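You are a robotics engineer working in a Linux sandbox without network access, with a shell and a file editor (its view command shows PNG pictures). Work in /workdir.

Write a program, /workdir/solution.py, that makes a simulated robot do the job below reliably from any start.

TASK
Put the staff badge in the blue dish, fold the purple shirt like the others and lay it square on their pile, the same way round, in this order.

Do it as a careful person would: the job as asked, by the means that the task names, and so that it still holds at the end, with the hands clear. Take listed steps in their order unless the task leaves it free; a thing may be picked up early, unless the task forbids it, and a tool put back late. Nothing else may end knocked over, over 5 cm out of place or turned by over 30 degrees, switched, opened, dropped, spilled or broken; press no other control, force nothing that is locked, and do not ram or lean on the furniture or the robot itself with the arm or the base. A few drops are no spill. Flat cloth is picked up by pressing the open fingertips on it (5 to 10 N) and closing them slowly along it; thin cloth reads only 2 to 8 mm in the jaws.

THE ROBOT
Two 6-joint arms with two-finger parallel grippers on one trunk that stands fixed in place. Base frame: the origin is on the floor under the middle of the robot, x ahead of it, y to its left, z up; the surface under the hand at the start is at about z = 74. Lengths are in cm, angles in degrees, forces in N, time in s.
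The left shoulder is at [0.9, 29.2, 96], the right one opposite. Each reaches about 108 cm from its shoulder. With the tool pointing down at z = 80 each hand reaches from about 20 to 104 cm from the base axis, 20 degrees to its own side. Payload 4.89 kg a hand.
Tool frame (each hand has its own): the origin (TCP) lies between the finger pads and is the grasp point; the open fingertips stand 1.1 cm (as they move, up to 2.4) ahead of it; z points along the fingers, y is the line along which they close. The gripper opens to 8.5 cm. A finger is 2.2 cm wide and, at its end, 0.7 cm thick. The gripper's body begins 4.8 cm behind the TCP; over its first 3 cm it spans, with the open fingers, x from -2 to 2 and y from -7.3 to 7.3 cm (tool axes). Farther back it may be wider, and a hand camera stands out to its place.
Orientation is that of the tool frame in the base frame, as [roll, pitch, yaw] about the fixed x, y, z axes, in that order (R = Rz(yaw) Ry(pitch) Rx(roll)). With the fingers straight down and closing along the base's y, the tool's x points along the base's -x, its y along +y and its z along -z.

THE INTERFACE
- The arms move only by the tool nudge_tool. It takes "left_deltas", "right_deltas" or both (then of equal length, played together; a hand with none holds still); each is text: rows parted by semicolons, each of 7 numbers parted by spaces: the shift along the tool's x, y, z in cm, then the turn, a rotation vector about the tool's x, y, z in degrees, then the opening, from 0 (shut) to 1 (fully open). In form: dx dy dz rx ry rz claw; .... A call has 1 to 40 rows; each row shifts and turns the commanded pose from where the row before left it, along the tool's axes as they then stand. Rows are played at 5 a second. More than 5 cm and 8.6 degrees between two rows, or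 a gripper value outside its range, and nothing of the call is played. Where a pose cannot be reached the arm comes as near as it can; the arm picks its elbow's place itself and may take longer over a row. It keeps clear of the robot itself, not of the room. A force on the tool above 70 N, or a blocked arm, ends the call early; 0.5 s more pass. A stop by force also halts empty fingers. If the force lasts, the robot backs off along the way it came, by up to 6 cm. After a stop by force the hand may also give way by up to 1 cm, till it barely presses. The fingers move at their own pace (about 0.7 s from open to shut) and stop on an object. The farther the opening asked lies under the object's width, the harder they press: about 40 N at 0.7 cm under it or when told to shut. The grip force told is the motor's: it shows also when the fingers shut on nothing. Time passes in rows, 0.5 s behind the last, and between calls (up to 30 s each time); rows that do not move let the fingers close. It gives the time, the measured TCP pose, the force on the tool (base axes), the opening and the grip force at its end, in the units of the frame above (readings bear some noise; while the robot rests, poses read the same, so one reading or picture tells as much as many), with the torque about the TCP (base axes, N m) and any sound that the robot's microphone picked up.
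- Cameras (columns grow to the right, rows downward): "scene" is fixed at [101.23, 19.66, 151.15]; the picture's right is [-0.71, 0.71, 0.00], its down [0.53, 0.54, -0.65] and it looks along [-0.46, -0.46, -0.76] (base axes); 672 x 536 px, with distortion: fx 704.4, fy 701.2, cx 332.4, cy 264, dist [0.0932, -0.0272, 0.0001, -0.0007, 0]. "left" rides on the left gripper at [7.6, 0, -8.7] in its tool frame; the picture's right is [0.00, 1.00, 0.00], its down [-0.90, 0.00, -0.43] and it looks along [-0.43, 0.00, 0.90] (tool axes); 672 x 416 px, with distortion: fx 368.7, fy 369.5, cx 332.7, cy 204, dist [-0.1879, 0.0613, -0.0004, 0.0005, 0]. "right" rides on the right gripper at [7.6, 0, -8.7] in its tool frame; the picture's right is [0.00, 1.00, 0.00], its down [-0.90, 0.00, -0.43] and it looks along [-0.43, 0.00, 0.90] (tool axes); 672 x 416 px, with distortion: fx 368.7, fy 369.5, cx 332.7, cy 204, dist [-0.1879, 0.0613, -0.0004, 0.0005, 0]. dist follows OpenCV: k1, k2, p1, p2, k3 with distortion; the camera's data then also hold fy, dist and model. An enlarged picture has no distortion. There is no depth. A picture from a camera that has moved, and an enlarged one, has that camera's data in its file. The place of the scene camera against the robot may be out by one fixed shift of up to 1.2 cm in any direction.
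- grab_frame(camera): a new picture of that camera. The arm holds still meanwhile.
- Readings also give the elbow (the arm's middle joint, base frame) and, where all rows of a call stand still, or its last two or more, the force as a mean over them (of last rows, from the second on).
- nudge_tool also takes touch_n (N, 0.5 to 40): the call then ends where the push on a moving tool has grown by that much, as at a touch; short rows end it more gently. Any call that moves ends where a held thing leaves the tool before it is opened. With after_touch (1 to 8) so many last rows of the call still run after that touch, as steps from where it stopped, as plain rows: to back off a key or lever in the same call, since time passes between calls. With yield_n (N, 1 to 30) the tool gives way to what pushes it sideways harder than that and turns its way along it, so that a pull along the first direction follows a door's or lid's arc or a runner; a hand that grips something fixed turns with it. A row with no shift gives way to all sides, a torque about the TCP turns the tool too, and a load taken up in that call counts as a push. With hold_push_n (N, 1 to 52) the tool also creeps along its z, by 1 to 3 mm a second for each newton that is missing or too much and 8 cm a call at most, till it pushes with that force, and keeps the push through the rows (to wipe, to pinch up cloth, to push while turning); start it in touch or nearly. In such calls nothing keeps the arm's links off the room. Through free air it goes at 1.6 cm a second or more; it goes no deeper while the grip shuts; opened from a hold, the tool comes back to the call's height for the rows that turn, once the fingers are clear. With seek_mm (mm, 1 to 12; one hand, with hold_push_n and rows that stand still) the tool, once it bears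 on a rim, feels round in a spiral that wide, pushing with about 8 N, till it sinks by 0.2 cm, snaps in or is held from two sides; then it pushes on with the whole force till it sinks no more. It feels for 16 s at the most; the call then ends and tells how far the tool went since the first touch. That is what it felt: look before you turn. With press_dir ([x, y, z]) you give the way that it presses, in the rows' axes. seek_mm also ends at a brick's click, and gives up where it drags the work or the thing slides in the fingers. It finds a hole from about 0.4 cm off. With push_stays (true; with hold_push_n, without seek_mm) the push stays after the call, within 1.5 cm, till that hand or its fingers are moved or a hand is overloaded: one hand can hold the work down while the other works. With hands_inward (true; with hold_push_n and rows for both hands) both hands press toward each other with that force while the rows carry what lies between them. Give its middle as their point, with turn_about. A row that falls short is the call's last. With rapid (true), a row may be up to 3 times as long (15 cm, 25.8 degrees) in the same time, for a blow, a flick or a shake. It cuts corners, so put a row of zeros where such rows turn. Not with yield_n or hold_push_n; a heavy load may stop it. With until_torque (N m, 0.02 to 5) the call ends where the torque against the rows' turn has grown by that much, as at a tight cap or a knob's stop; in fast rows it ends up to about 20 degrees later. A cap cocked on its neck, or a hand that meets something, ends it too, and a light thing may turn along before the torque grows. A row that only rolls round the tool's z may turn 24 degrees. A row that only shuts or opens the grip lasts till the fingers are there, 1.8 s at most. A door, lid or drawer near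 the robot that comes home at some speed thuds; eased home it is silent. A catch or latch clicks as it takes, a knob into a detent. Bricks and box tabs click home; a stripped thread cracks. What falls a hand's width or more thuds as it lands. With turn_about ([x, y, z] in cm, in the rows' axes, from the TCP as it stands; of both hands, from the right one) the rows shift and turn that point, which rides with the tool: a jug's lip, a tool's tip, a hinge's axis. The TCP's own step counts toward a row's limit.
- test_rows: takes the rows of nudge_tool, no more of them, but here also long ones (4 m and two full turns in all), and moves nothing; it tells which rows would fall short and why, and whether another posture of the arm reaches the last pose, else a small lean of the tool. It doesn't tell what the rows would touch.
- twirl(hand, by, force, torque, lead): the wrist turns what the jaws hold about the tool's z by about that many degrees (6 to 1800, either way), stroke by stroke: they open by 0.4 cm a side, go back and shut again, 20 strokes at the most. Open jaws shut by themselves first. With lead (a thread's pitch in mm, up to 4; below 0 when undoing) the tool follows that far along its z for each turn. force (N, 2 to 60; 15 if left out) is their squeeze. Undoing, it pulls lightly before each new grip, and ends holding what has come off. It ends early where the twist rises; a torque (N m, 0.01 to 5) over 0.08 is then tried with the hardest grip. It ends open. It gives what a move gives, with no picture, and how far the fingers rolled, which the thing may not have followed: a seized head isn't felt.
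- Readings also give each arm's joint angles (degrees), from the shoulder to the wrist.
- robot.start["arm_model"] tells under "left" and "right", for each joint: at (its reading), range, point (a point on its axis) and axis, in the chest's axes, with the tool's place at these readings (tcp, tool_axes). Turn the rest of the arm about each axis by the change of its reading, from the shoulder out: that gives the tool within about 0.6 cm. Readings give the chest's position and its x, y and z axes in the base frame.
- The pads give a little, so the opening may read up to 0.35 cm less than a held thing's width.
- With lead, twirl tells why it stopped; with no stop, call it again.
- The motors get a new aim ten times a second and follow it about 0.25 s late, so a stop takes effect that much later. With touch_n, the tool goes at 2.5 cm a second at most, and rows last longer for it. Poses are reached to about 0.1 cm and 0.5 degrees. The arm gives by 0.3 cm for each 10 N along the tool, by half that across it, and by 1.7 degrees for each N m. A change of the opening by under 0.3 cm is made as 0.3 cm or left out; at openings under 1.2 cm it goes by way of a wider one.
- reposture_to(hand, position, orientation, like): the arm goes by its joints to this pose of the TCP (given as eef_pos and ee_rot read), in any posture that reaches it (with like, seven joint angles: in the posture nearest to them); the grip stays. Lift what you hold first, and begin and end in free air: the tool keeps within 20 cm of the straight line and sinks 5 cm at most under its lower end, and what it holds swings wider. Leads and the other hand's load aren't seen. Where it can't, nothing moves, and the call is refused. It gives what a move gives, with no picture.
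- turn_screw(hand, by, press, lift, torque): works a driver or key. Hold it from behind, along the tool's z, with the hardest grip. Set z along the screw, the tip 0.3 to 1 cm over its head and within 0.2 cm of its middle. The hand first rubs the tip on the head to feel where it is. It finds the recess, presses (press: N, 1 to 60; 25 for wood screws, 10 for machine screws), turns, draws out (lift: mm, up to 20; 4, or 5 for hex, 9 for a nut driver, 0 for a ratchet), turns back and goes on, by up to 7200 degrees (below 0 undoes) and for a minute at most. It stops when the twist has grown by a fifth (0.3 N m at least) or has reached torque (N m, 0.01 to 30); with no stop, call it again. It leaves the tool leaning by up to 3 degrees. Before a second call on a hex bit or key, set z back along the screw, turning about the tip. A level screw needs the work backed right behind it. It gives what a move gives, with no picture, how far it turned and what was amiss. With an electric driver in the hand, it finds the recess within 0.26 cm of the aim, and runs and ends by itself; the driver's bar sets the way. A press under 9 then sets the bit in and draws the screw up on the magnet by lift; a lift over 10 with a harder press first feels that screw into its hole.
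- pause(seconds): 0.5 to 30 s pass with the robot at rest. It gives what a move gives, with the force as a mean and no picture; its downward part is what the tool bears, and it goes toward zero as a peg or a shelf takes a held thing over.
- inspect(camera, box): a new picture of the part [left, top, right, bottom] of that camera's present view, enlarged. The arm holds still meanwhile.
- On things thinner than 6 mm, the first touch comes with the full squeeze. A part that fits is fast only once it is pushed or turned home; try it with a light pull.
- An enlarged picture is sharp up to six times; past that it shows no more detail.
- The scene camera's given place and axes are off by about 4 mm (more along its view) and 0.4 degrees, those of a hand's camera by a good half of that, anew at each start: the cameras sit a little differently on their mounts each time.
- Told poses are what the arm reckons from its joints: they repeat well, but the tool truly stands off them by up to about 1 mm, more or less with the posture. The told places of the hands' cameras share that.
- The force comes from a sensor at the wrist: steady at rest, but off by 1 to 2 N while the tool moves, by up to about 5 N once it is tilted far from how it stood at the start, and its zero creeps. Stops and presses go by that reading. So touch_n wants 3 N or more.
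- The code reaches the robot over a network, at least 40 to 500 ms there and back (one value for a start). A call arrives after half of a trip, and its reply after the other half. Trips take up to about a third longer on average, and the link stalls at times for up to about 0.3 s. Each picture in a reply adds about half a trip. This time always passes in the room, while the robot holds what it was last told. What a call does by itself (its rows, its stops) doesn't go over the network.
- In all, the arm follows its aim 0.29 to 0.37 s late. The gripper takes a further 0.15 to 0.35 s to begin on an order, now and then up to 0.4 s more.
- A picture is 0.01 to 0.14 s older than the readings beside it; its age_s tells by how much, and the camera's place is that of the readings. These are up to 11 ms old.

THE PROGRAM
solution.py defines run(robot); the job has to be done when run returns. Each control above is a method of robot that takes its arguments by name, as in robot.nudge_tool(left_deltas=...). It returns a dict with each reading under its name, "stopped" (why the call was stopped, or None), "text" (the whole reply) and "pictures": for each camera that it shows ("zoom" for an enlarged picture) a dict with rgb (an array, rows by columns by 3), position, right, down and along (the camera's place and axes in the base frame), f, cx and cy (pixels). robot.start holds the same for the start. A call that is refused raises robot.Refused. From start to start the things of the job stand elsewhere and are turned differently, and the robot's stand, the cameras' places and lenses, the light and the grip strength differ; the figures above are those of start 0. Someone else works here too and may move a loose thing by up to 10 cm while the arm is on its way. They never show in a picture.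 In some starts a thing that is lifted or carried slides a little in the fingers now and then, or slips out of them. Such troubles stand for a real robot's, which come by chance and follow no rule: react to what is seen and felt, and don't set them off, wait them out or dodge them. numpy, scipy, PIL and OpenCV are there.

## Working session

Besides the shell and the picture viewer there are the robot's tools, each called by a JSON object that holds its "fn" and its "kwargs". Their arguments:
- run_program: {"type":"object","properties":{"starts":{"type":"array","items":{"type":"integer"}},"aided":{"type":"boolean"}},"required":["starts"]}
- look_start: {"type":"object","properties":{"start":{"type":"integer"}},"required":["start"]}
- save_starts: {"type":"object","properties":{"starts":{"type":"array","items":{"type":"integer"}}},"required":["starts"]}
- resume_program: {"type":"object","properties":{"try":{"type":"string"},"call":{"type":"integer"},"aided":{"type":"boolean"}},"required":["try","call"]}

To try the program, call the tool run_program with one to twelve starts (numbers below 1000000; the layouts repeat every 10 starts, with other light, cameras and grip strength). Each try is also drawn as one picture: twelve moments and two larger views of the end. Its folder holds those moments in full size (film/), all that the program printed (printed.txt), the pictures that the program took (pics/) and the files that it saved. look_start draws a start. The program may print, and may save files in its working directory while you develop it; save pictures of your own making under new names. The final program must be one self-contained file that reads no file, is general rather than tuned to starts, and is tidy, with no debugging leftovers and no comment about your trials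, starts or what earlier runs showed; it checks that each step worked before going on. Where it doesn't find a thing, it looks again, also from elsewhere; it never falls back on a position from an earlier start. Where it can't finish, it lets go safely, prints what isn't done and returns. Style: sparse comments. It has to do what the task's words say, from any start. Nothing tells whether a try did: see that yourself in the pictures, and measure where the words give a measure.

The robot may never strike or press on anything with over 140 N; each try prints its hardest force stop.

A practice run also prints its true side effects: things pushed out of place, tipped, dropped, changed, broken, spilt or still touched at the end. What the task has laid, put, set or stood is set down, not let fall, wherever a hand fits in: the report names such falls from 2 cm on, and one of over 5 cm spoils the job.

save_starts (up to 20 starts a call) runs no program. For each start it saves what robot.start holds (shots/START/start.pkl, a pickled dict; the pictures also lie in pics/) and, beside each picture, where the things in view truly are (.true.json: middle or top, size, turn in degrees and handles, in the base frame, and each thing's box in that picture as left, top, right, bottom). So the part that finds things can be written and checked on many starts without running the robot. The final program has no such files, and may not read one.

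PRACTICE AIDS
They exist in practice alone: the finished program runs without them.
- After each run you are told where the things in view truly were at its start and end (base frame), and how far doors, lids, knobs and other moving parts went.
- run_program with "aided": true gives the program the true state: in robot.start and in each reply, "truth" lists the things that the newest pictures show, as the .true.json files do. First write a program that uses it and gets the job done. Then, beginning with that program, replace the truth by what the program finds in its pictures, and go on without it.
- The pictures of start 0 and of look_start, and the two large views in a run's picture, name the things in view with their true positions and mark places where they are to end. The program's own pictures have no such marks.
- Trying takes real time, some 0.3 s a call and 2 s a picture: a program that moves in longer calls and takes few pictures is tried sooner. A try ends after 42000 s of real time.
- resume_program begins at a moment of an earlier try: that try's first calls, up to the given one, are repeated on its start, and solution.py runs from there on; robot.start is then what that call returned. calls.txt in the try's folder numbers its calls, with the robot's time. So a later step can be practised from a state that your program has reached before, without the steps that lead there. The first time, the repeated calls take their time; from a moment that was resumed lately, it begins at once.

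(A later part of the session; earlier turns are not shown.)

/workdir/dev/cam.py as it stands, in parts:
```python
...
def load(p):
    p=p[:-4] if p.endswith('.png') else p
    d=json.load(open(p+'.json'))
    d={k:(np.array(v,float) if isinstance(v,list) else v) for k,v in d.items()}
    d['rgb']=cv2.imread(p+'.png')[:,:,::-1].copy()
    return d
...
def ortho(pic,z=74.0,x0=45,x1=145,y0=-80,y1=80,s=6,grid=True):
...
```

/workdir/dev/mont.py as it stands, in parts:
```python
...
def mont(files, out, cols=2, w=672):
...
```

```bash
cd /workdir/dev; cat hook.py x1.py x2.py ov.py cam.py mont.py chk5.py; ls /workdir/runs | tail -20; ls /workdir/runs/018_start0 /workdir/runs/018_start0/pics /workdir/runs/018_start0/film
```

```text
import os, re, time, pickle
T0 = time.time()
np.set_printoptions(precision=1, suppress=True, linewidth=200)
def fmt(v):
    if isinstance(v, (float, np.floating)): return "%.1f" % v
    if isinstance(v, dict): return "{" + ", ".join("%s:%s" % (k, fmt(x)) for k, x in v.items()) + "}"
    if isinstance(v, (list, tuple, np.ndarray)): return "(" + " ".join(fmt(x) for x in v) + ")"
    return str(v)
NUM = re.findall(r"start(\d+)", os.getcwd())
NUM = int(NUM[-1]) if NUM else -1
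KEEP = ("table", "edge", "wall", "pile_top", "pile", "heap", "dish", "lane", "half", "fold")
def skeleton(hand, p, r):
    m = vec(1, -SIDE[hand], 1); base = vec(6, -42, 96)
    q = np.radians(posture(hand, p, r)[0])
    out, across = along(math.degrees(q[0])), along(math.degrees(q[0]) + 90)
    z = r[:, 2] * m; w2 = p * m - 24.2 * z
    el = base + 42.5 * (math.sin(q[1]) * out + math.cos(q[1]) * UP)
    w1 = w2 - 10 * unit(np.cross(z, across)) - 13.4 * across
    w1b = w1 + 13.4 * across
    segs = [("upper", base + 13.8 * across, el + 13.8 * across, 5.5), ("elbow", el - 4 * across, el + 16 * across, 6), ("fore", el, w1, 4.2),
            ("w1", w1 - 2 * across, w1b, 4.5), ("w2", w1b + 0.3 * (w1b - w2), w2, 4.5), ("w3", w2 - 3 * z, p * m - 10 * z, 4.5)]
    segs = [(n, a * m, b * m, k) for n, a, b, k in segs]
    return segs + [("jaw", p + r @ (0, -5, -6), p + r @ (0, 5, -6), 2.5), ("fing", p + r @ (0, 0, -6), p + r @ (0, 0, 2), 2), ("cam", p + r @ (4, 0, -10), p + r @ (10, 0, -10), 2.8)]
def gap(L, R):
    t = np.linspace(0, 1, 9)[:, None]
    A, B = skeleton("left", *L[:2]), skeleton("right", *R[:2])
    return min((np.linalg.norm((a + t * (b - a))[:, None] - (c + t * (d - c))[None], axis=2).min() - k - l, n, m) for n, a, b, k in A for m, c, d, l in B)
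class Dev(Job):
    calls = 0
    check = False
    def note(self, *what):
        s = " | ".join("%s %s w%.2f F%s" % (h[0], fmt(self.tip(h)), self.width(h), fmt(self.force(h))) for h in HANDS)
        print("#%d t%.0f r%.0f" % (self.calls, self.last["t"], time.time() - T0), " ".join(fmt(w) for w in what), "||", s, flush=True)
        if what[0] in self.snap:
            self.look("scene"); self.shirt()
    snap = ()
    def shirt(self):
        for t in self.truth:
            if t["name"] == "purple work shirt":
                print("    true own", fmt(t["own_corners"]), "neck", fmt(t["neck"]), "top", t["top_z"], flush=True)
                return t
    def look(self, camera):
        self.calls += 1
        r = self.robot.grab_frame(camera=camera)
        self.truth = r.get("truth", [])
        pic = dict(r["pictures"][camera], on_hand=camera != "scene")
        return {**pic, **{k: vec(*pic[k]) for k in ("position", "right", "down", "along")}}
    def go(self, *legs, step=4.5, spin=8.0, **options):
        path = self.plan(legs, step, spin)
        self.calls += math.ceil(max(map(len, path.values())) / 40)
        for h, poses in path.items():
            m = [margin(h, p, getattr(self, "wall", -58.5)) for p in poses]
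            if min(m) < -0.7:
                i = int(np.argmin(m)); q, sp, rt = posture(h, *poses[i][:2])
                print("    WARN #%d" % self.calls, h, "row %d/%d m %.1f" % (i, len(m), m[i]), fmt(poses[i][0]), fmt(q), "spare %.1f right %.1f" % (sp, rt))
        if self.check:
            n = max(map(len, path.values()))
            g = [gap(*(path[h][i] if h in path else (self.pos[h], self.rot[h]) for h in HANDS)) for i in range(n)]
            i = min(range(n), key=lambda k: g[k][0])
            if g[i][0] < 3: print("    WARN #%d near row %d/%d" % (self.calls, i, n), fmt(g[i]))
        out = Job.go(self, *legs, step=step, spin=spin, **options)
        if out and "as was asked" not in out: print("    STOP #%d" % self.calls, out[:110])
        elif not out:
            for h, poses in path.items():
                if np.linalg.norm(poses[-1][0] - self.pos[h]) > 0.9: print("    SHORT #%d" % self.calls, h, fmt(poses[-1][0]), fmt(self.pos[h]))
        return out
    def save(self):
        pickle.dump({k: (tuple(getattr(self, k)) if k in ("pile", "dish") else getattr(self, k)) for k in KEEP if hasattr(self, k)}, open("/workdir/tmp/state_%d.pkl" % NUM, "wb"))
    def load(self):
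        for k, v in pickle.load(open("/workdir/tmp/state_%d.pkl" % NUM, "rb")).items():
            setattr(self, k, Box(*v) if k in ("pile", "dish") else v)
    def pile_views(self):
        self.go({"right": (vec(58, -25, 105), down(), JAW)})
        self.go({"left": self.overhead("left", *self.pile.mid, 50)})
        self.look("left"); t = self.shirt(); print("    final", t and {k: t[k] for k in t if k in ("centre", "size", "yaw", "top_z")}, "pile", fmt(tuple(self.pile)))
    def peek(self):
        self.go({"right": self.overhead("right", self.edge + 12, self.lane, 44)})
        self.look("right")
    def top_views(self):
        e = self.edge
        self.go({h: self.overhead(h, e + 14, self.lane + SIDE[h] * 15, 52) for h in HANDS})
        pics = {h: self.look(h) for h in HANDS}
        self.shirt()
        return pics


def run(robot):
    j = Dev(robot)
    j.snap = ("tips", "span", "hem", "hem hang", "hem laid", "lifted", "swung", "draped")
    j.stow_badge(j.survey())
    j.choose_lane(); j.save(); print("lane", j.lane)
    d = j.take_cuffs() and j.lay_hem() and j.take_hem()
    if not (d and j.lay_face_down(d)):
        j.note("failed"); return
    j.save()
    j.fold_left_side() and j.take_crease() and j.drape_on_pile()
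    j.pile_views()
    j.note("end")


def run(robot):
    j = Dev(robot); j.load(); j.calls = 73
    j.snap = ("corner", "folded", "at crease", "crease", "lifted", "swung", "draped")
    j.fold_left_side() and j.take_crease() and j.drape_on_pile()
    j.pile_views()
    j.note("end")
import sys,glob
from cam import *
from mont import mont
# ov.py run x0 x1 y0 y1 z cols width names...   (names ending in ! are shown raw)
R='../runs/%s/pics/'%sys.argv[1]; b=list(map(float,sys.argv[2:7]))
ims=[]
for n in sys.argv[9:]:
    f=glob.glob(R+'%03d_*.png'%int(n.strip('!')))[0]
    ims.append(f if n.endswith('!') else ortho(load(f),b[4],*b[:4],9)[:,:,::-1].copy())
mont(ims,'../tmp/m.png',int(sys.argv[7]),int(sys.argv[8]))
import json, cv2, numpy as np
def load(p):
    p=p[:-4] if p.endswith('.png') else p
    d=json.load(open(p+'.json'))
    d={k:(np.array(v,float) if isinstance(v,list) else v) for k,v in d.items()}
    d['rgb']=cv2.imread(p+'.png')[:,:,::-1].copy()
    return d
def project(pic,P):
    d=np.asarray(P,float)-pic['position']
    z=d@pic['along']; zz=np.maximum(z,1e-3)
    x=d@pic['right']/zz; y=d@pic['down']/zz
    r2=x*x+y*y
    ok=(z>0.5)&(r2<1.9)
    if 'dist' in pic:
        k1,k2,p1,p2,k3=pic['dist']
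        f=1+k1*r2+k2*r2*r2+k3*r2**3
        x,y=x*f+2*p1*x*y+p2*(r2+2*x*x), y*f+p1*(r2+2*y*y)+2*p2*x*y
    u=pic['f']*x+pic['cx']; v=pic.get('fy',pic['f'])*y+pic['cy']
    return np.stack([np.where(ok,u,-1e3),np.where(ok,v,-1e3)],-1)
def ortho(pic,z=74.0,x0=45,x1=145,y0=-80,y1=80,s=6,grid=True):
    xs=x1-(np.arange(int((x1-x0)*s))+.5)/s; ys=y1-(np.arange(int((y1-y0)*s))+.5)/s
    P=np.stack(np.broadcast_arrays(xs[:,None],ys[None,:],z),-1)
    uv=project(pic,P).astype(np.float32)
    im=cv2.remap(pic['rgb'],uv[...,0],uv[...,1],cv2.INTER_LINEAR)
    if grid:
        for x in range(int(np.ceil(x0/10))*10,int(x1)+1,10):
            r=int((x1-x)*s); im[r:r+1,::3]=(255,255,255); cv2.putText(im,str(x),(2,r-2),0,.4,(255,255,0),1)
        for y in range(int(np.ceil(y0/10))*10,int(y1)+1,10):
            c=int((y1-y)*s); im[::3,c:c+1]=(255,255,255); cv2.putText(im,str(y),(c+2,12),0,.4,(255,255,0),1)
    return im
import sys, cv2, numpy as np, os
def mont(files, out, cols=2, w=672):
    ims=[]
    for f in files:
        im=cv2.imread(f) if isinstance(f,str) else f
        im=cv2.resize(im,(w,int(im.shape[0]*w/im.shape[1])),interpolation=cv2.INTER_AREA)
        if isinstance(f,str): cv2.putText(im,os.path.basename(f)[:-4],(4,16),0,0.55,(0,255,255),2)
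        ims.append(im)
    rows=[]
    for i in range(0,len(ims),cols):
        r=ims[i:i+cols]; h=max(x.shape[0] for x in r)
        r=[np.pad(x,((0,h-x.shape[0]),(0,0),(0,0))) for x in r]
        r+= [np.zeros_like(r[0])]*(cols-len(r))
        rows.append(np.hstack(r))
    cv2.imwrite(out,np.vstack(rows))
if __name__=="__main__":
    mont(sys.argv[4:],sys.argv[1],int(sys.argv[2]),int(sys.argv[3]))
import sys, glob, numpy as np, io, contextlib
from fake import Fake
from cam import load
G={}; exec(open('/workdir/solution.py').read(),G); globals().update({k:v for k,v in G.items() if k!='load'})
for n in range(10):
    f=Fake(n); o=f.off
    class T(Dev):
        check=True
        def survey(s):
            s.table=74; s.edge=59.9+o[0]; s.wall=-58.5+o[1]; s.pile_top=77.3; s.pile=Box(vec(79.2,29)+o,35.5,28.8,0,.9); s.heap=vec(84.8,-19.6)+o
            s.go({h:s.lookout(h) for h in HANDS}); f.floor=3.4; return [1]
        def pick_shirt(s):
            f.floor=.3
            s.go({"right": (s.pos["right"] + vec(0, 6, 6),)},{"right": s.overhead("right", s.heap[0] - 3, max(s.heap[1] + 8, s.wall + 26))})
            s.go({"left": s.watch("left", 30)})
            return s.pinch({"right": (vec(77.5,-9.5)+o, down())})
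        def hem_corners(s,hands):
            Dev.hem_corners(s,hands); s.k=getattr(s,'k',0)+1
            return {h:(s.lane+SIDE[h]*20,5.5) for h in hands}
        def save(s): pass
        def left_outline(s):
            s.go({"right": s.overhead("right", s.fold - 12, s.lane + 10, 42)}); s.kk=getattr(s,'kk',0)+1
            return [s.lane+(23 if s.kk==1 else 14.3)]*2
        def overhang(s,*a): return 4.5
    b,d=f.things['staff badge'],f.things['dish']
    B=Box(vec(*b['centre'][:2]),5.6,3.4,b['yaw'],1); D=Box(vec(*d['top'][:2]),12,9,(d['yaw']+180)%180-90,1)
    def fb(pic,z,box,plain=False):
        if abs(z-75.3)<.01: return B._replace(mid=D.mid,yaw=D.yaw+90)
        return B if z<76 else None
    G['find_badge']=fb; G['find_dish']=lambda *a:D
    G['hanging_ends']=lambda *a:[End(vec(64,-15,100),5,-80),End(vec(74,-4,107),5,(-68,-92)[n%2])]
    G['Dev']=T
    buf=io.StringIO()
    with contextlib.redirect_stdout(buf): G['run'](f)
    L=buf.getvalue().split('\n')
    print(n,round(f.t),); print('\n'.join(l for l in L if 'WARN' in l))
    if str(n) in sys.argv: print('\n'.join(l[:170] for l in L))
011_start1
011_start3
011_start8
012_start1
012_start2
012_start3
012_start8
013_start2
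014_start2
015_start2
016_start2
017_start2
018_start0
018_start1
018_start3
018_start4
018_start5
018_start6
018_start7
018_start9
/workdir/runs/018_start0:
calls.txt
film
film.png
pics
printed.txt
solution.py

/workdir/runs/018_start0/film:
00_0s.png
01_18s.png
02_37s.png
03_56s.png
04_71s.png
05_86s.png
06_98s.png
07_112s.png
08_130s.png
09_166s.png
10_182s.png
11_201s.png

/workdir/runs/018_start0/pics:
000_left.json
000_left.png
000_right.json
000_right.png
000_scene.json
000_scene.png
002_left.json
002_left.png
003_right.json
003_right.png
009_left.json
009_left.png
013_right.json
013_right.png
020_right.json
020_right.png
027_right.json
027_right.png
029_right.json
029_right.png
038_left.json
038_left.png
040_left.json
040_left.png
042_left.json
042_left.png
043_scene.json
043_scene.png
045_left.json
045_left.png
052_scene.json
052_scene.png
059_left.json
059_left.png
060_right.json
060_right.png
061_scene.json
061_scene.png
071_left.json
071_left.png
072_right.json
072_right.png
073_scene.json
073_scene.png
077_scene.json
077_scene.png
080_scene.json
080_scene.png
083_left.json
083_left.png
087_right.json
087_right.png
098_right.json
098_right.png
105_scene.json
105_scene.png
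107_scene.json
107_scene.png
109_scene.json
109_scene.png
114_left.json
114_left.png
```

```bash
cd /workdir/dev; cat > fin.py <<'E'
import sys,glob
from cam import *
from mont import mont
OFF={0:(0,0),1:(0,0),5:(0,0),2:(5,-5),7:(5,-5),3:(5,-15),4:(0,-10),6:(0,-10),8:(0,-10),9:(0,-10)}
ims=[]
for d in sorted(glob.glob('../runs/%s_start*'%sys.argv[1])):
    n=int(d.split('start')[-1]); ox,oy=OFF[n%10]
    f=sorted(glob.glob(d+'/pics/*_left.png'))[-1]
    im=ortho(load(f),79.5,54+ox,104+ox,5+oy,55+oy,9)[:,:,::-1].copy()
    cv2.putText(im,str(n),(30,40),0,1,(0,255,255),2)
    ims.append(im)
mont(ims,'../tmp/m.png',int(sys.argv[2]) if len(sys.argv)>2 else 4,450)
E
python3 fin.py 018; cat ../runs/018_start6/printed.txt | cut -c1-260
```

```text
#7 t13 r46 survey 74.0 60.6 -68.3 78.0 ((79.3 19.2) 35.0 28.3 0.0 0.9) (85.3 -29.2) || l (71.9 19.3 117.5) w8.50 F(0.5 0.7 -0.2) | r (60.4 -21.0 126.9) w8.50 F(-0.4 0.2 -0.2)
#10 t19 r65 badge ((76.2 -9.6) 5.9 3.5 -33.2 1.0) 30 || l (71.9 19.3 117.4) w8.50 F(-0.1 -0.2 -0.2) | r (69.3 -4.5 87.1) w6.44 F(-1.1 0.1 -2.1)
#16 t29 r89 dish ((77.8 -58.5) 12.1 9.3 4.1 1.0) (77.7 -57.5 77.3) || l (71.8 19.3 117.5) w8.50 F(-0.2 -0.1 0.5) | r (77.5 -47.3 86.0) w3.39 F(0.1 0.7 -2.1)
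#21 t36 r106 placed ((78.0 -58.4) 5.7 3.5 -85.9 1.0) ((77.8 -58.5) 12.1 9.2 4.1 1.0) || l (71.8 19.3 117.4) w8.50 F(0.5 0.3 0.4) | r (77.1 -49.5 87.7) w8.50 F(-0.3 0.2 -1.9)
lane -23.916665077209473
#23 t40 r115 lobes ((79.5 -20.3)) (78.7 -19.3) || l (71.8 19.3 117.4) w8.50 F(0.3 -0.3 0.3) | r (75.2 -21.3 113.7) w8.50 F(0.0 0.2 -0.3)
#33 t58 r655 tips (((62.5 -15.4 101.2) 6.2 -105.7) ((76.3 -8.2 108.3) 5.8 -88.4)) || l (53.1 15.3 118.8) w8.50 F(-1.1 -1.1 -1.8) | r (65.9 -6.7 169.7) w0.38 F(-1.5 0.2 -5.3)
    true own ((62.1 -13.9 101.6) (74.3 -4.0 122.6) (65.8 -6.9 166.4) (75.4 -4.2 110.7)) neck (61.6 1.1 143.3) top 172.7
#36 t60 r752 catch (75.0 -8.3 107.8) (-3.2 0.0) (76.4 -8.9 111.9) || l (76.1 1.5 116.8) w8.50 F(-0.9 -1.2 -1.5) | r (65.9 -6.7 169.7) w0.38 F(-1.3 0.3 -4.9)
#40 t70 r1196 span 63.8 || l (72.6 11.3 134.1) w0.32 F(-2.0 -4.0 -2.8) | r (72.7 -54.1 134.0) w0.38 F(-1.2 3.4 -4.2)
    true own ((74.0 -2.4 87.9) (74.6 -46.1 88.4) (70.8 -53.7 131.5) (68.1 11.6 135.0)) neck (71.0 -22.5 126.1) top 138.8
#42 t74 r1348 hem down || l (52.6 10.4 117.3) w0.28 F(-2.0 -1.8 -2.5) | r (52.7 -53.1 117.3) w0.38 F(-1.4 2.2 -3.8)
#47 t85 r1701 hem {left:(-4.9 5.1), right:(-42.7 2.1)} || l (44.4 -8.3 91.5) w8.50 F(-2.0 0.4 -1.3) | r (45.3 -39.6 91.6) w8.50 F(-0.9 0.8 -3.0)
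    true own ((58.3 -2.5 70.9) (58.6 -48.1 73.6) (88.7 -37.9 75.2) (88.2 -6.3 79.3)) neck (85.9 -22.8 74.6) top 81.0
    SHORT #49 right (57.7 -41.2 75.2) (58.4 -41.7 73.6)
#49 t91 r1836 edge grasp || l (60.2 -5.0 74.5) w0.28 F(-6.9 -0.1 -5.1) | r (60.1 -43.1 72.8) w3.18 F(19.2 -7.3 -51.2)
    STOP #50 stopped in row 2 (right hand): the force on the tool passed its limit at 74 N (the readings are from after the
#50 t92 r1875 hem hang || l (60.3 -4.8 75.5) w0.28 F(-2.7 -0.5 -2.2) | r (60.0 -43.1 73.0) w3.71 F(-0.8 0.0 -4.8)
    true own ((56.7 -3.6 76.6) (58.6 -48.1 73.4) (88.7 -37.9 75.2) (88.1 -6.3 79.3)) neck (85.9 -22.8 74.6) top 81.0
    STOP #53 stopped in row 3 (right hand): the force on the tool passed its limit at 100 N (the readings are from after th
#53 t94 r1929 hem laid || l (60.1 -4.9 77.5) w0.28 F(-3.6 -0.6 -2.5) | r (59.9 -43.0 73.0) w3.85 F(-1.4 0.9 -4.5)
    true own ((56.5 -3.6 78.6) (58.7 -48.2 73.4) (88.7 -37.9 75.2) (88.0 -6.3 79.3)) neck (85.8 -22.8 74.6) top 81.0
    SHORT #56 left (43.8 -8.6 92.3) (44.4 -8.2 91.3)
#57 t98 r2074 overhangs (3.8 4.3 5.1 5.1 4.6 5.1 5.8 2.0 -12.0) (-4.9 5.3) || l (45.1 -7.9 90.6) w8.50 F(-2.4 0.3 -2.0) | r (54.3 -38.3 76.4) w3.04 F(-0.8 0.7 -4.5)
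#60 t103 r2087 rim 25.6 35.3 || l (45.1 8.1 90.6) w8.50 F(-2.6 0.2 -2.2) | r (67.7 -14.0 106.2) w8.50 F(0.0 -0.4 0.1)
#63 t115 r2378 pressed || l (60.2 -5.0 74.5) w0.28 F(-3.1 -0.7 -3.2) | r (93.6 0.6 75.0) w3.95 F(-1.6 -0.8 7.2)
#64 t116 r2487 corner || l (60.2 -5.0 74.5) w0.28 F(-2.8 -0.6 -3.2) | r (93.7 0.5 75.1) w0.24 F(-1.0 -2.7 9.1)
#65 t122 r2786 folded || l (60.2 -14.6 76.2) w0.28 F(-3.3 -0.8 -3.0) | r (93.6 -18.8 75.5) w0.21 F(0.1 -0.2 0.4)
#69 t128 r2929 outline 14.8 0.0 43.3 || l (50.6 3.4 89.0) w2.48 F(-3.3 -0.5 -2.7) | r (77.4 -13.9 106.1) w8.50 F(0.5 0.1 -0.2)
#71 t138 r3121 pressed || l (58.6 -13.8 75.0) w0.45 F(-0.5 -1.6 -1.6) | r (101.6 -10.7 75.3) w5.39 F(-3.2 1.8 5.7)
#72 t140 r3211 crease || l (58.5 -13.8 75.0) w0.45 F(-0.5 -1.5 -1.7) | r (101.9 -11.0 75.4) w0.80 F(-2.9 -1.8 9.5)
    SHORT #73 right (97.5 -28.5 113.0) (97.8 -28.8 112.1)
#73 t145 r3449 lifted || l (56.2 -19.6 111.2) w0.45 F(1.1 -1.5 -0.6) | r (98.6 -27.4 110.3) w0.77 F(-1.4 0.2 -1.2)
    true own ((53.3 -20.4 108.3) (54.2 -17.8 76.2) (82.1 -30.0 76.4) (89.0 -28.7 97.5)) neck (85.8 -28.8 97.8) top 115.0
    WARN #75 left row 37/38 m -3.4 (105.7 16.2 129.3) (-3.4 71.7 0.0 150.2 40.9 -136.4) spare -3.1 right 44.4
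    SHORT #75 left (105.7 16.2 129.3) (101.8 17.1 129.7)
    SHORT #75 right (64.4 13.1 131.0) (63.8 6.7 131.0)
#75 t153 r4001 swung || l (103.4 15.3 129.0) w0.45 F(-2.7 -1.7 -3.5) | r (63.8 8.1 129.0) w0.73 F(0.2 -0.1 -0.8)
    true own ((107.4 16.3 128.2) (106.5 13.2 93.4) (67.5 14.0 83.0) (64.0 11.7 117.3)) neck (71.5 10.8 114.5) top 132.7
    WARN #77 left row 12/32 m -2.8 (106.0 2.1 108.4) (5.2 82.9 0.0 148.4 44.7 -132.2) spare -2.5 right 34.4
    SHORT #77 left (106.2 31.6 81.7) (105.8 11.1 112.2)
    SHORT #77 right (64.4 29.3 82.8) (64.4 7.2 113.1)
#77 t156 r4236 draped || l (107.3 9.4 111.6) w0.45 F(-3.2 -1.3 -3.0) | r (64.4 8.5 111.0) w0.73 F(0.6 -0.1 -0.4)
    true own ((111.3 10.4 110.8) (108.7 10.9 75.7) (68.2 14.2 78.8) (65.0 12.4 99.0)) neck (72.6 11.1 96.5) top 114.5
    true own ((108.0 10.0 75.4) (104.1 9.9 74.2) (68.2 14.3 78.7) (61.5 16.7 78.2)) neck (72.3 8.1 81.7) top 87.5
    final {'centre': [77.7, 10.7, 80.2], 'top_z': 87.5} pile ((79.3 19.2) 35.0 28.3 0.0 0.9)
#82 t167 r4393 end || l (72.1 19.2 113.6) w8.50 F(0.5 0.3 0.3) | r (58.1 -25.0 103.8) w8.50 F(-0.1 0.5 -0.3)
```

View /workdir/tmp/m.png

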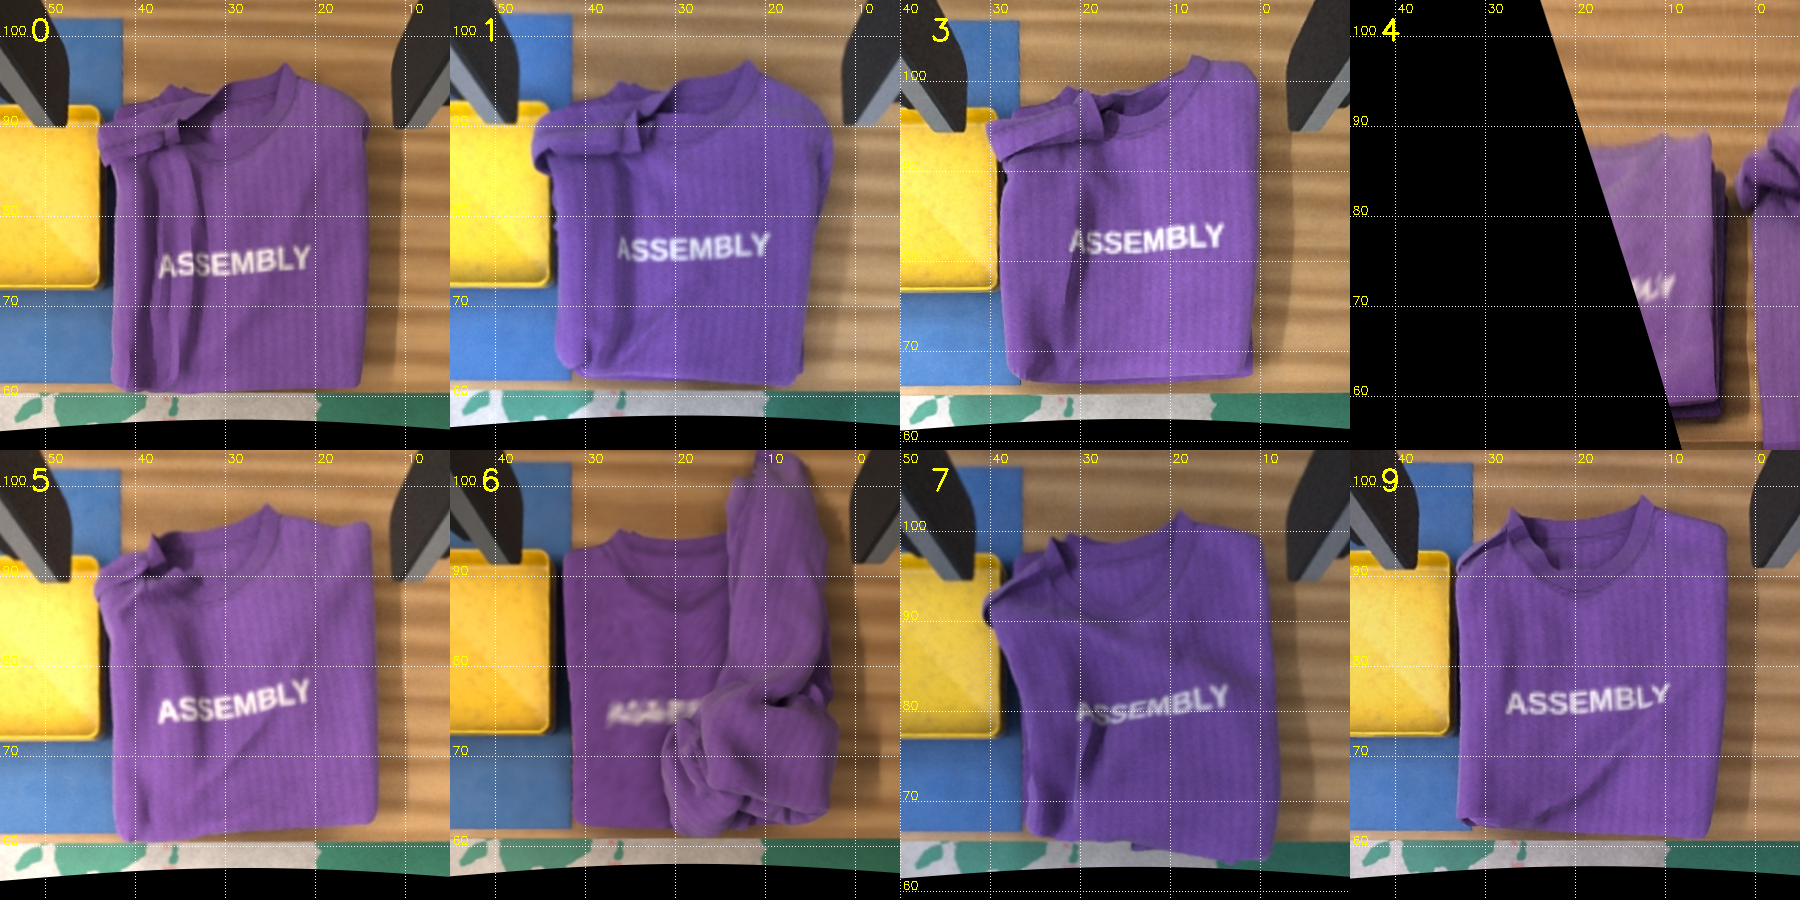

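```bash
cd /workdir/dev; cat > st.py <<'E'
import sys,glob
from cam import *
from mont import mont
OFF={0:(0,0),1:(0,0),5:(0,0),2:(5,-5),7:(5,-5),3:(5,-15),4:(0,-10),6:(0,-10),8:(0,-10),9:(0,-10)}
# st.py run cam idx(neg) cols width [raw]
ims=[]
for d in sorted(glob.glob('../runs/%s_start*'%sys.argv[1])):
    n=int(d.split('start')[-1]); ox,oy=OFF[n%10]
    fs=sorted(glob.glob(d+'/pics/*_%s.png'%sys.argv[2]))
    for k in sys.argv[3].split(','):
        f=fs[int(k)]
        im=cv2.imread(f) if len(sys.argv)>6 else ortho(load(f),75,50+ox,105+ox,-50+oy,22+oy,8)[:,:,::-1].copy()
        cv2.putText(im,"%d %s"%(n,f[-13:-4]),(30,40),0,1,(0,255,255),2)
        ims.append(im)
mont(ims,'../tmp/m.png',int(sys.argv[4]),int(sys.argv[5]))
E
python3 st.py 018 right -2,-1 4 480; cat ../runs/018_start9/printed.txt | cut -c1-230 | tail -32
```

```text
#23 t47 r140 lobes ((78.8 -20.5)) (78.1 -19.4) || l (71.6 18.8 117.5) w8.53 F(0.4 0.2 0.3) | r (74.1 -21.4 113.7) w8.53 F(0.0 -0.1 0.1)
#33 t68 r776 tips (((64.2 -17.4 99.5) 9.0 -102.7) ((75.0 -11.0 107.1) 7.0 -90.1)) || l (53.1 15.3 118.8) w8.53 F(0.8 -0.8 2.8) | r (66.1 -7.3 170.0) w0.35 F(1.7 -0.6 0.0)
    true own ((64.2 -15.5 100.1) (73.4 -7.4 121.7) (66.1 -6.8 167.0) (74.6 -7.4 109.6)) neck (62.2 -0.2 142.7) top 172.8
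#36 t72 r893 catch (74.0 -11.0 106.8) (-2.8 1.0) (75.6 -11.7 110.7) || l (75.0 -1.1 115.6) w8.53 F(0.9 0.6 2.8) | r (66.1 -7.3 170.0) w0.35 F(1.3 -1.1 0.2)
#40 t82 r1355 span 63.8 || l (72.0 12.2 134.0) w0.25 F(0.9 -5.2 -0.6) | r (72.0 -53.2 134.0) w0.40 F(1.2 4.1 0.4)
    true own ((73.0 0.3 86.3) (73.0 -46.1 86.3) (70.7 -52.3 131.3) (68.9 12.2 134.9)) neck (67.4 -21.4 126.7) top 138.6
#42 t86 r1494 hem down || l (52.1 11.3 117.3) w0.25 F(1.0 -3.8 -0.4) | r (51.9 -52.3 117.5) w0.40 F(1.2 2.9 0.8)
    SHORT #45 right (43.2 -38.4 92.3) (44.1 -38.5 92.5)
#47 t97 r1813 hem {left:(-2.3 6.3), right:(-44.0 6.3)} || l (43.9 -7.3 91.7) w8.53 F(1.2 -1.9 -0.5) | r (44.8 -38.8 91.7) w8.28 F(1.3 1.3 0.7)
    true own ((59.3 0.0 67.7) (58.7 -46.5 68.3) (89.0 -37.5 74.9) (85.4 -0.3 75.3)) neck (85.6 -21.5 74.6) top 80.7
#49 t104 r1961 edge grasp || l (59.5 -2.2 74.5) w0.35 F(2.1 -3.4 0.3) | r (58.7 -44.1 74.5) w0.35 F(1.3 2.4 1.0)
#50 t109 r2148 hem hang || l (64.0 -2.1 142.0) w0.35 F(1.2 -2.9 -0.7) | r (64.1 -44.0 142.0) w0.35 F(0.8 0.8 0.4)
    true own ((62.4 0.6 142.7) (62.8 -45.8 142.5) (68.8 -46.0 90.3) (64.3 3.3 91.0)) neck (62.4 -21.4 80.3) top 144.2
#52 t118 r2534 hem laid || l (61.4 -2.1 75.9) w0.35 F(0.8 -2.3 0.9) | r (61.6 -44.0 75.9) w0.35 F(1.7 0.0 1.6)
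    true own ((59.9 0.6 76.7) (60.3 -45.7 76.6) (61.1 -44.4 74.1) (57.9 1.9 75.0)) neck (58.9 -21.9 63.4) top 78.4
#56 t122 r2703 overhangs (10.8 10.1 10.6 9.6 9.3 8.6 7.3 6.3 3.1) (-2.0 6.6) || l (43.9 -7.4 91.6) w8.53 F(1.0 -2.0 -0.9) | r (55.0 -43.9 80.5) w3.05 F(1.2 0.6 1.2)
#59 t128 r2719 rim 25.4 25.1 || l (43.9 8.7 91.6) w8.53 F(1.1 -2.0 -0.9) | r (67.5 -13.1 106.2) w8.47 F(-0.2 -0.1 -0.2)
#62 t142 r3044 pressed || l (59.5 -2.1 74.5) w0.47 F(1.8 -3.1 1.8) | r (82.7 0.2 74.3) w4.05 F(-1.8 0.0 6.3)
#63 t144 r3121 corner || l (59.5 -2.1 74.5) w0.47 F(2.0 -2.9 1.8) | r (82.8 0.1 74.4) w0.35 F(-0.8 -1.4 7.5)
#64 t150 r3395 folded || l (59.5 -15.5 76.4) w0.45 F(1.4 -2.6 0.9) | r (82.7 -16.5 75.9) w0.35 F(-0.1 -2.3 1.5)
#68 t156 r3585 outline 14.0 14.9 25.3 || l (50.0 2.6 89.1) w2.45 F(1.5 -3.1 -0.1) | r (66.5 -13.0 106.1) w8.53 F(-0.4 0.2 0.2)
#70 t168 r3906 pressed || l (57.9 -11.4 75.0) w0.85 F(0.7 -1.3 3.0) | r (83.0 -10.6 75.0) w5.47 F(-0.9 2.6 5.9)
#71 t171 r4101 crease || l (57.9 -11.4 75.0) w0.85 F(1.2 -0.9 3.0) | r (83.0 -10.9 74.9) w0.85 F(-2.0 -0.8 9.5)
#72 t175 r4398 lifted || l (55.5 -20.0 111.0) w0.85 F(0.0 0.0 0.4) | r (79.5 -24.4 110.5) w0.72 F(-0.5 -1.9 -0.3)
    true own ((51.7 -22.8 106.8) (55.6 -25.5 76.2) (59.4 -24.7 73.8) (55.8 -23.4 104.9)) neck (54.2 -16.6 98.2) top 114.1
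#74 t183 r4755 swung || l (88.6 15.7 128.7) w0.75 F(-0.8 -1.0 0.6) | r (64.2 15.8 128.7) w0.68 F(0.2 -2.3 0.0)
    true own ((92.5 16.2 123.2) (89.8 16.6 93.2) (86.5 13.3 83.2) (83.5 17.0 110.5)) neck (95.2 9.5 119.4) top 130.9
#76 t191 r5171 draped || l (88.8 29.7 80.3) w0.72 F(0.2 -2.1 2.0) | r (64.1 29.4 80.3) w0.68 F(1.2 -2.3 1.3)
    true own ((91.9 25.5 78.1) (88.6 12.7 78.5) (86.8 13.9 78.0) (83.6 13.5 79.4)) neck (97.0 19.6 78.8) top 83.0
    true own ((91.9 25.4 78.3) (88.6 12.6 78.5) (86.8 13.9 78.0) (83.6 13.5 79.4)) neck (97.2 19.7 78.1) top 82.5
    final {'centre': [78.3, 18.1, 79.1], 'top_z': 82.5} pile ((79.2 18.8) 35.5 28.5 0.0 0.9)
#81 t203 r5475 end || l (72.1 18.9 113.8) w8.53 F(-0.1 0.1 -0.6) | r (58.0 -24.9 104.0) w8.47 F(-0.2 0.3 -0.1)
```

View /workdir/tmp/m.png

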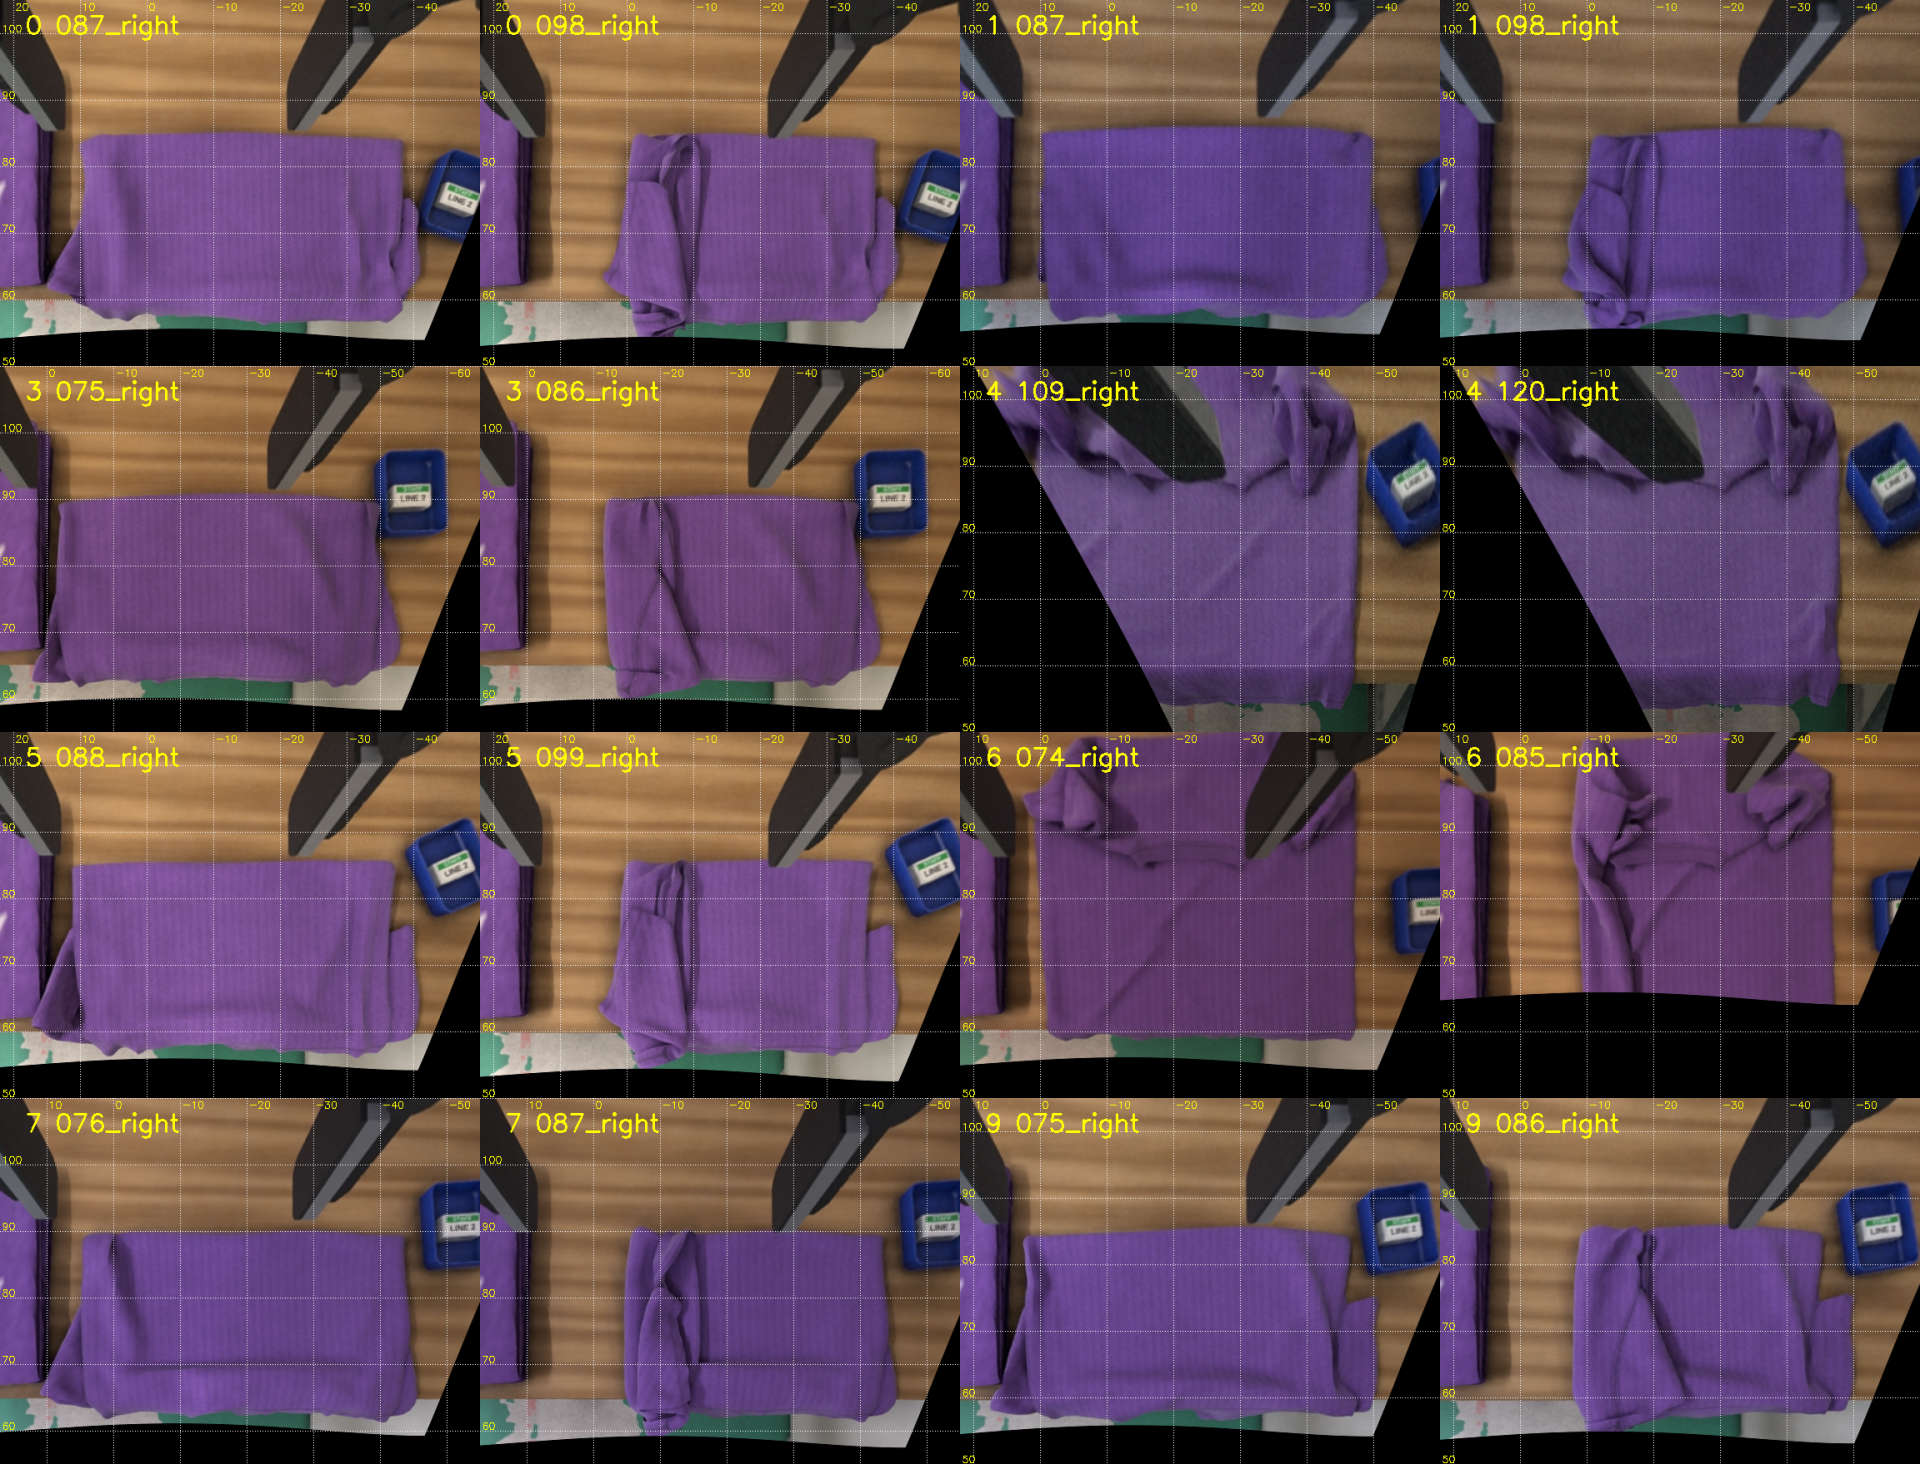

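```bash
cd /workdir/dev; python3 - <<'E'
import glob,cv2
from mont import mont
ims=[]
for n in (0,3,5,9):
    fs=sorted(glob.glob('../runs/018_start%d/pics/*_scene.png'%n))[-3:]
    for f in fs:
        im=cv2.imread(f); cv2.putText(im,"%d %s"%(n,f[-13:-4]),(30,40),0,1,(0,255,255),2); ims.append(im)
mont(ims,'../tmp/m.png',3,600)
E
```

```text
(no output)
```

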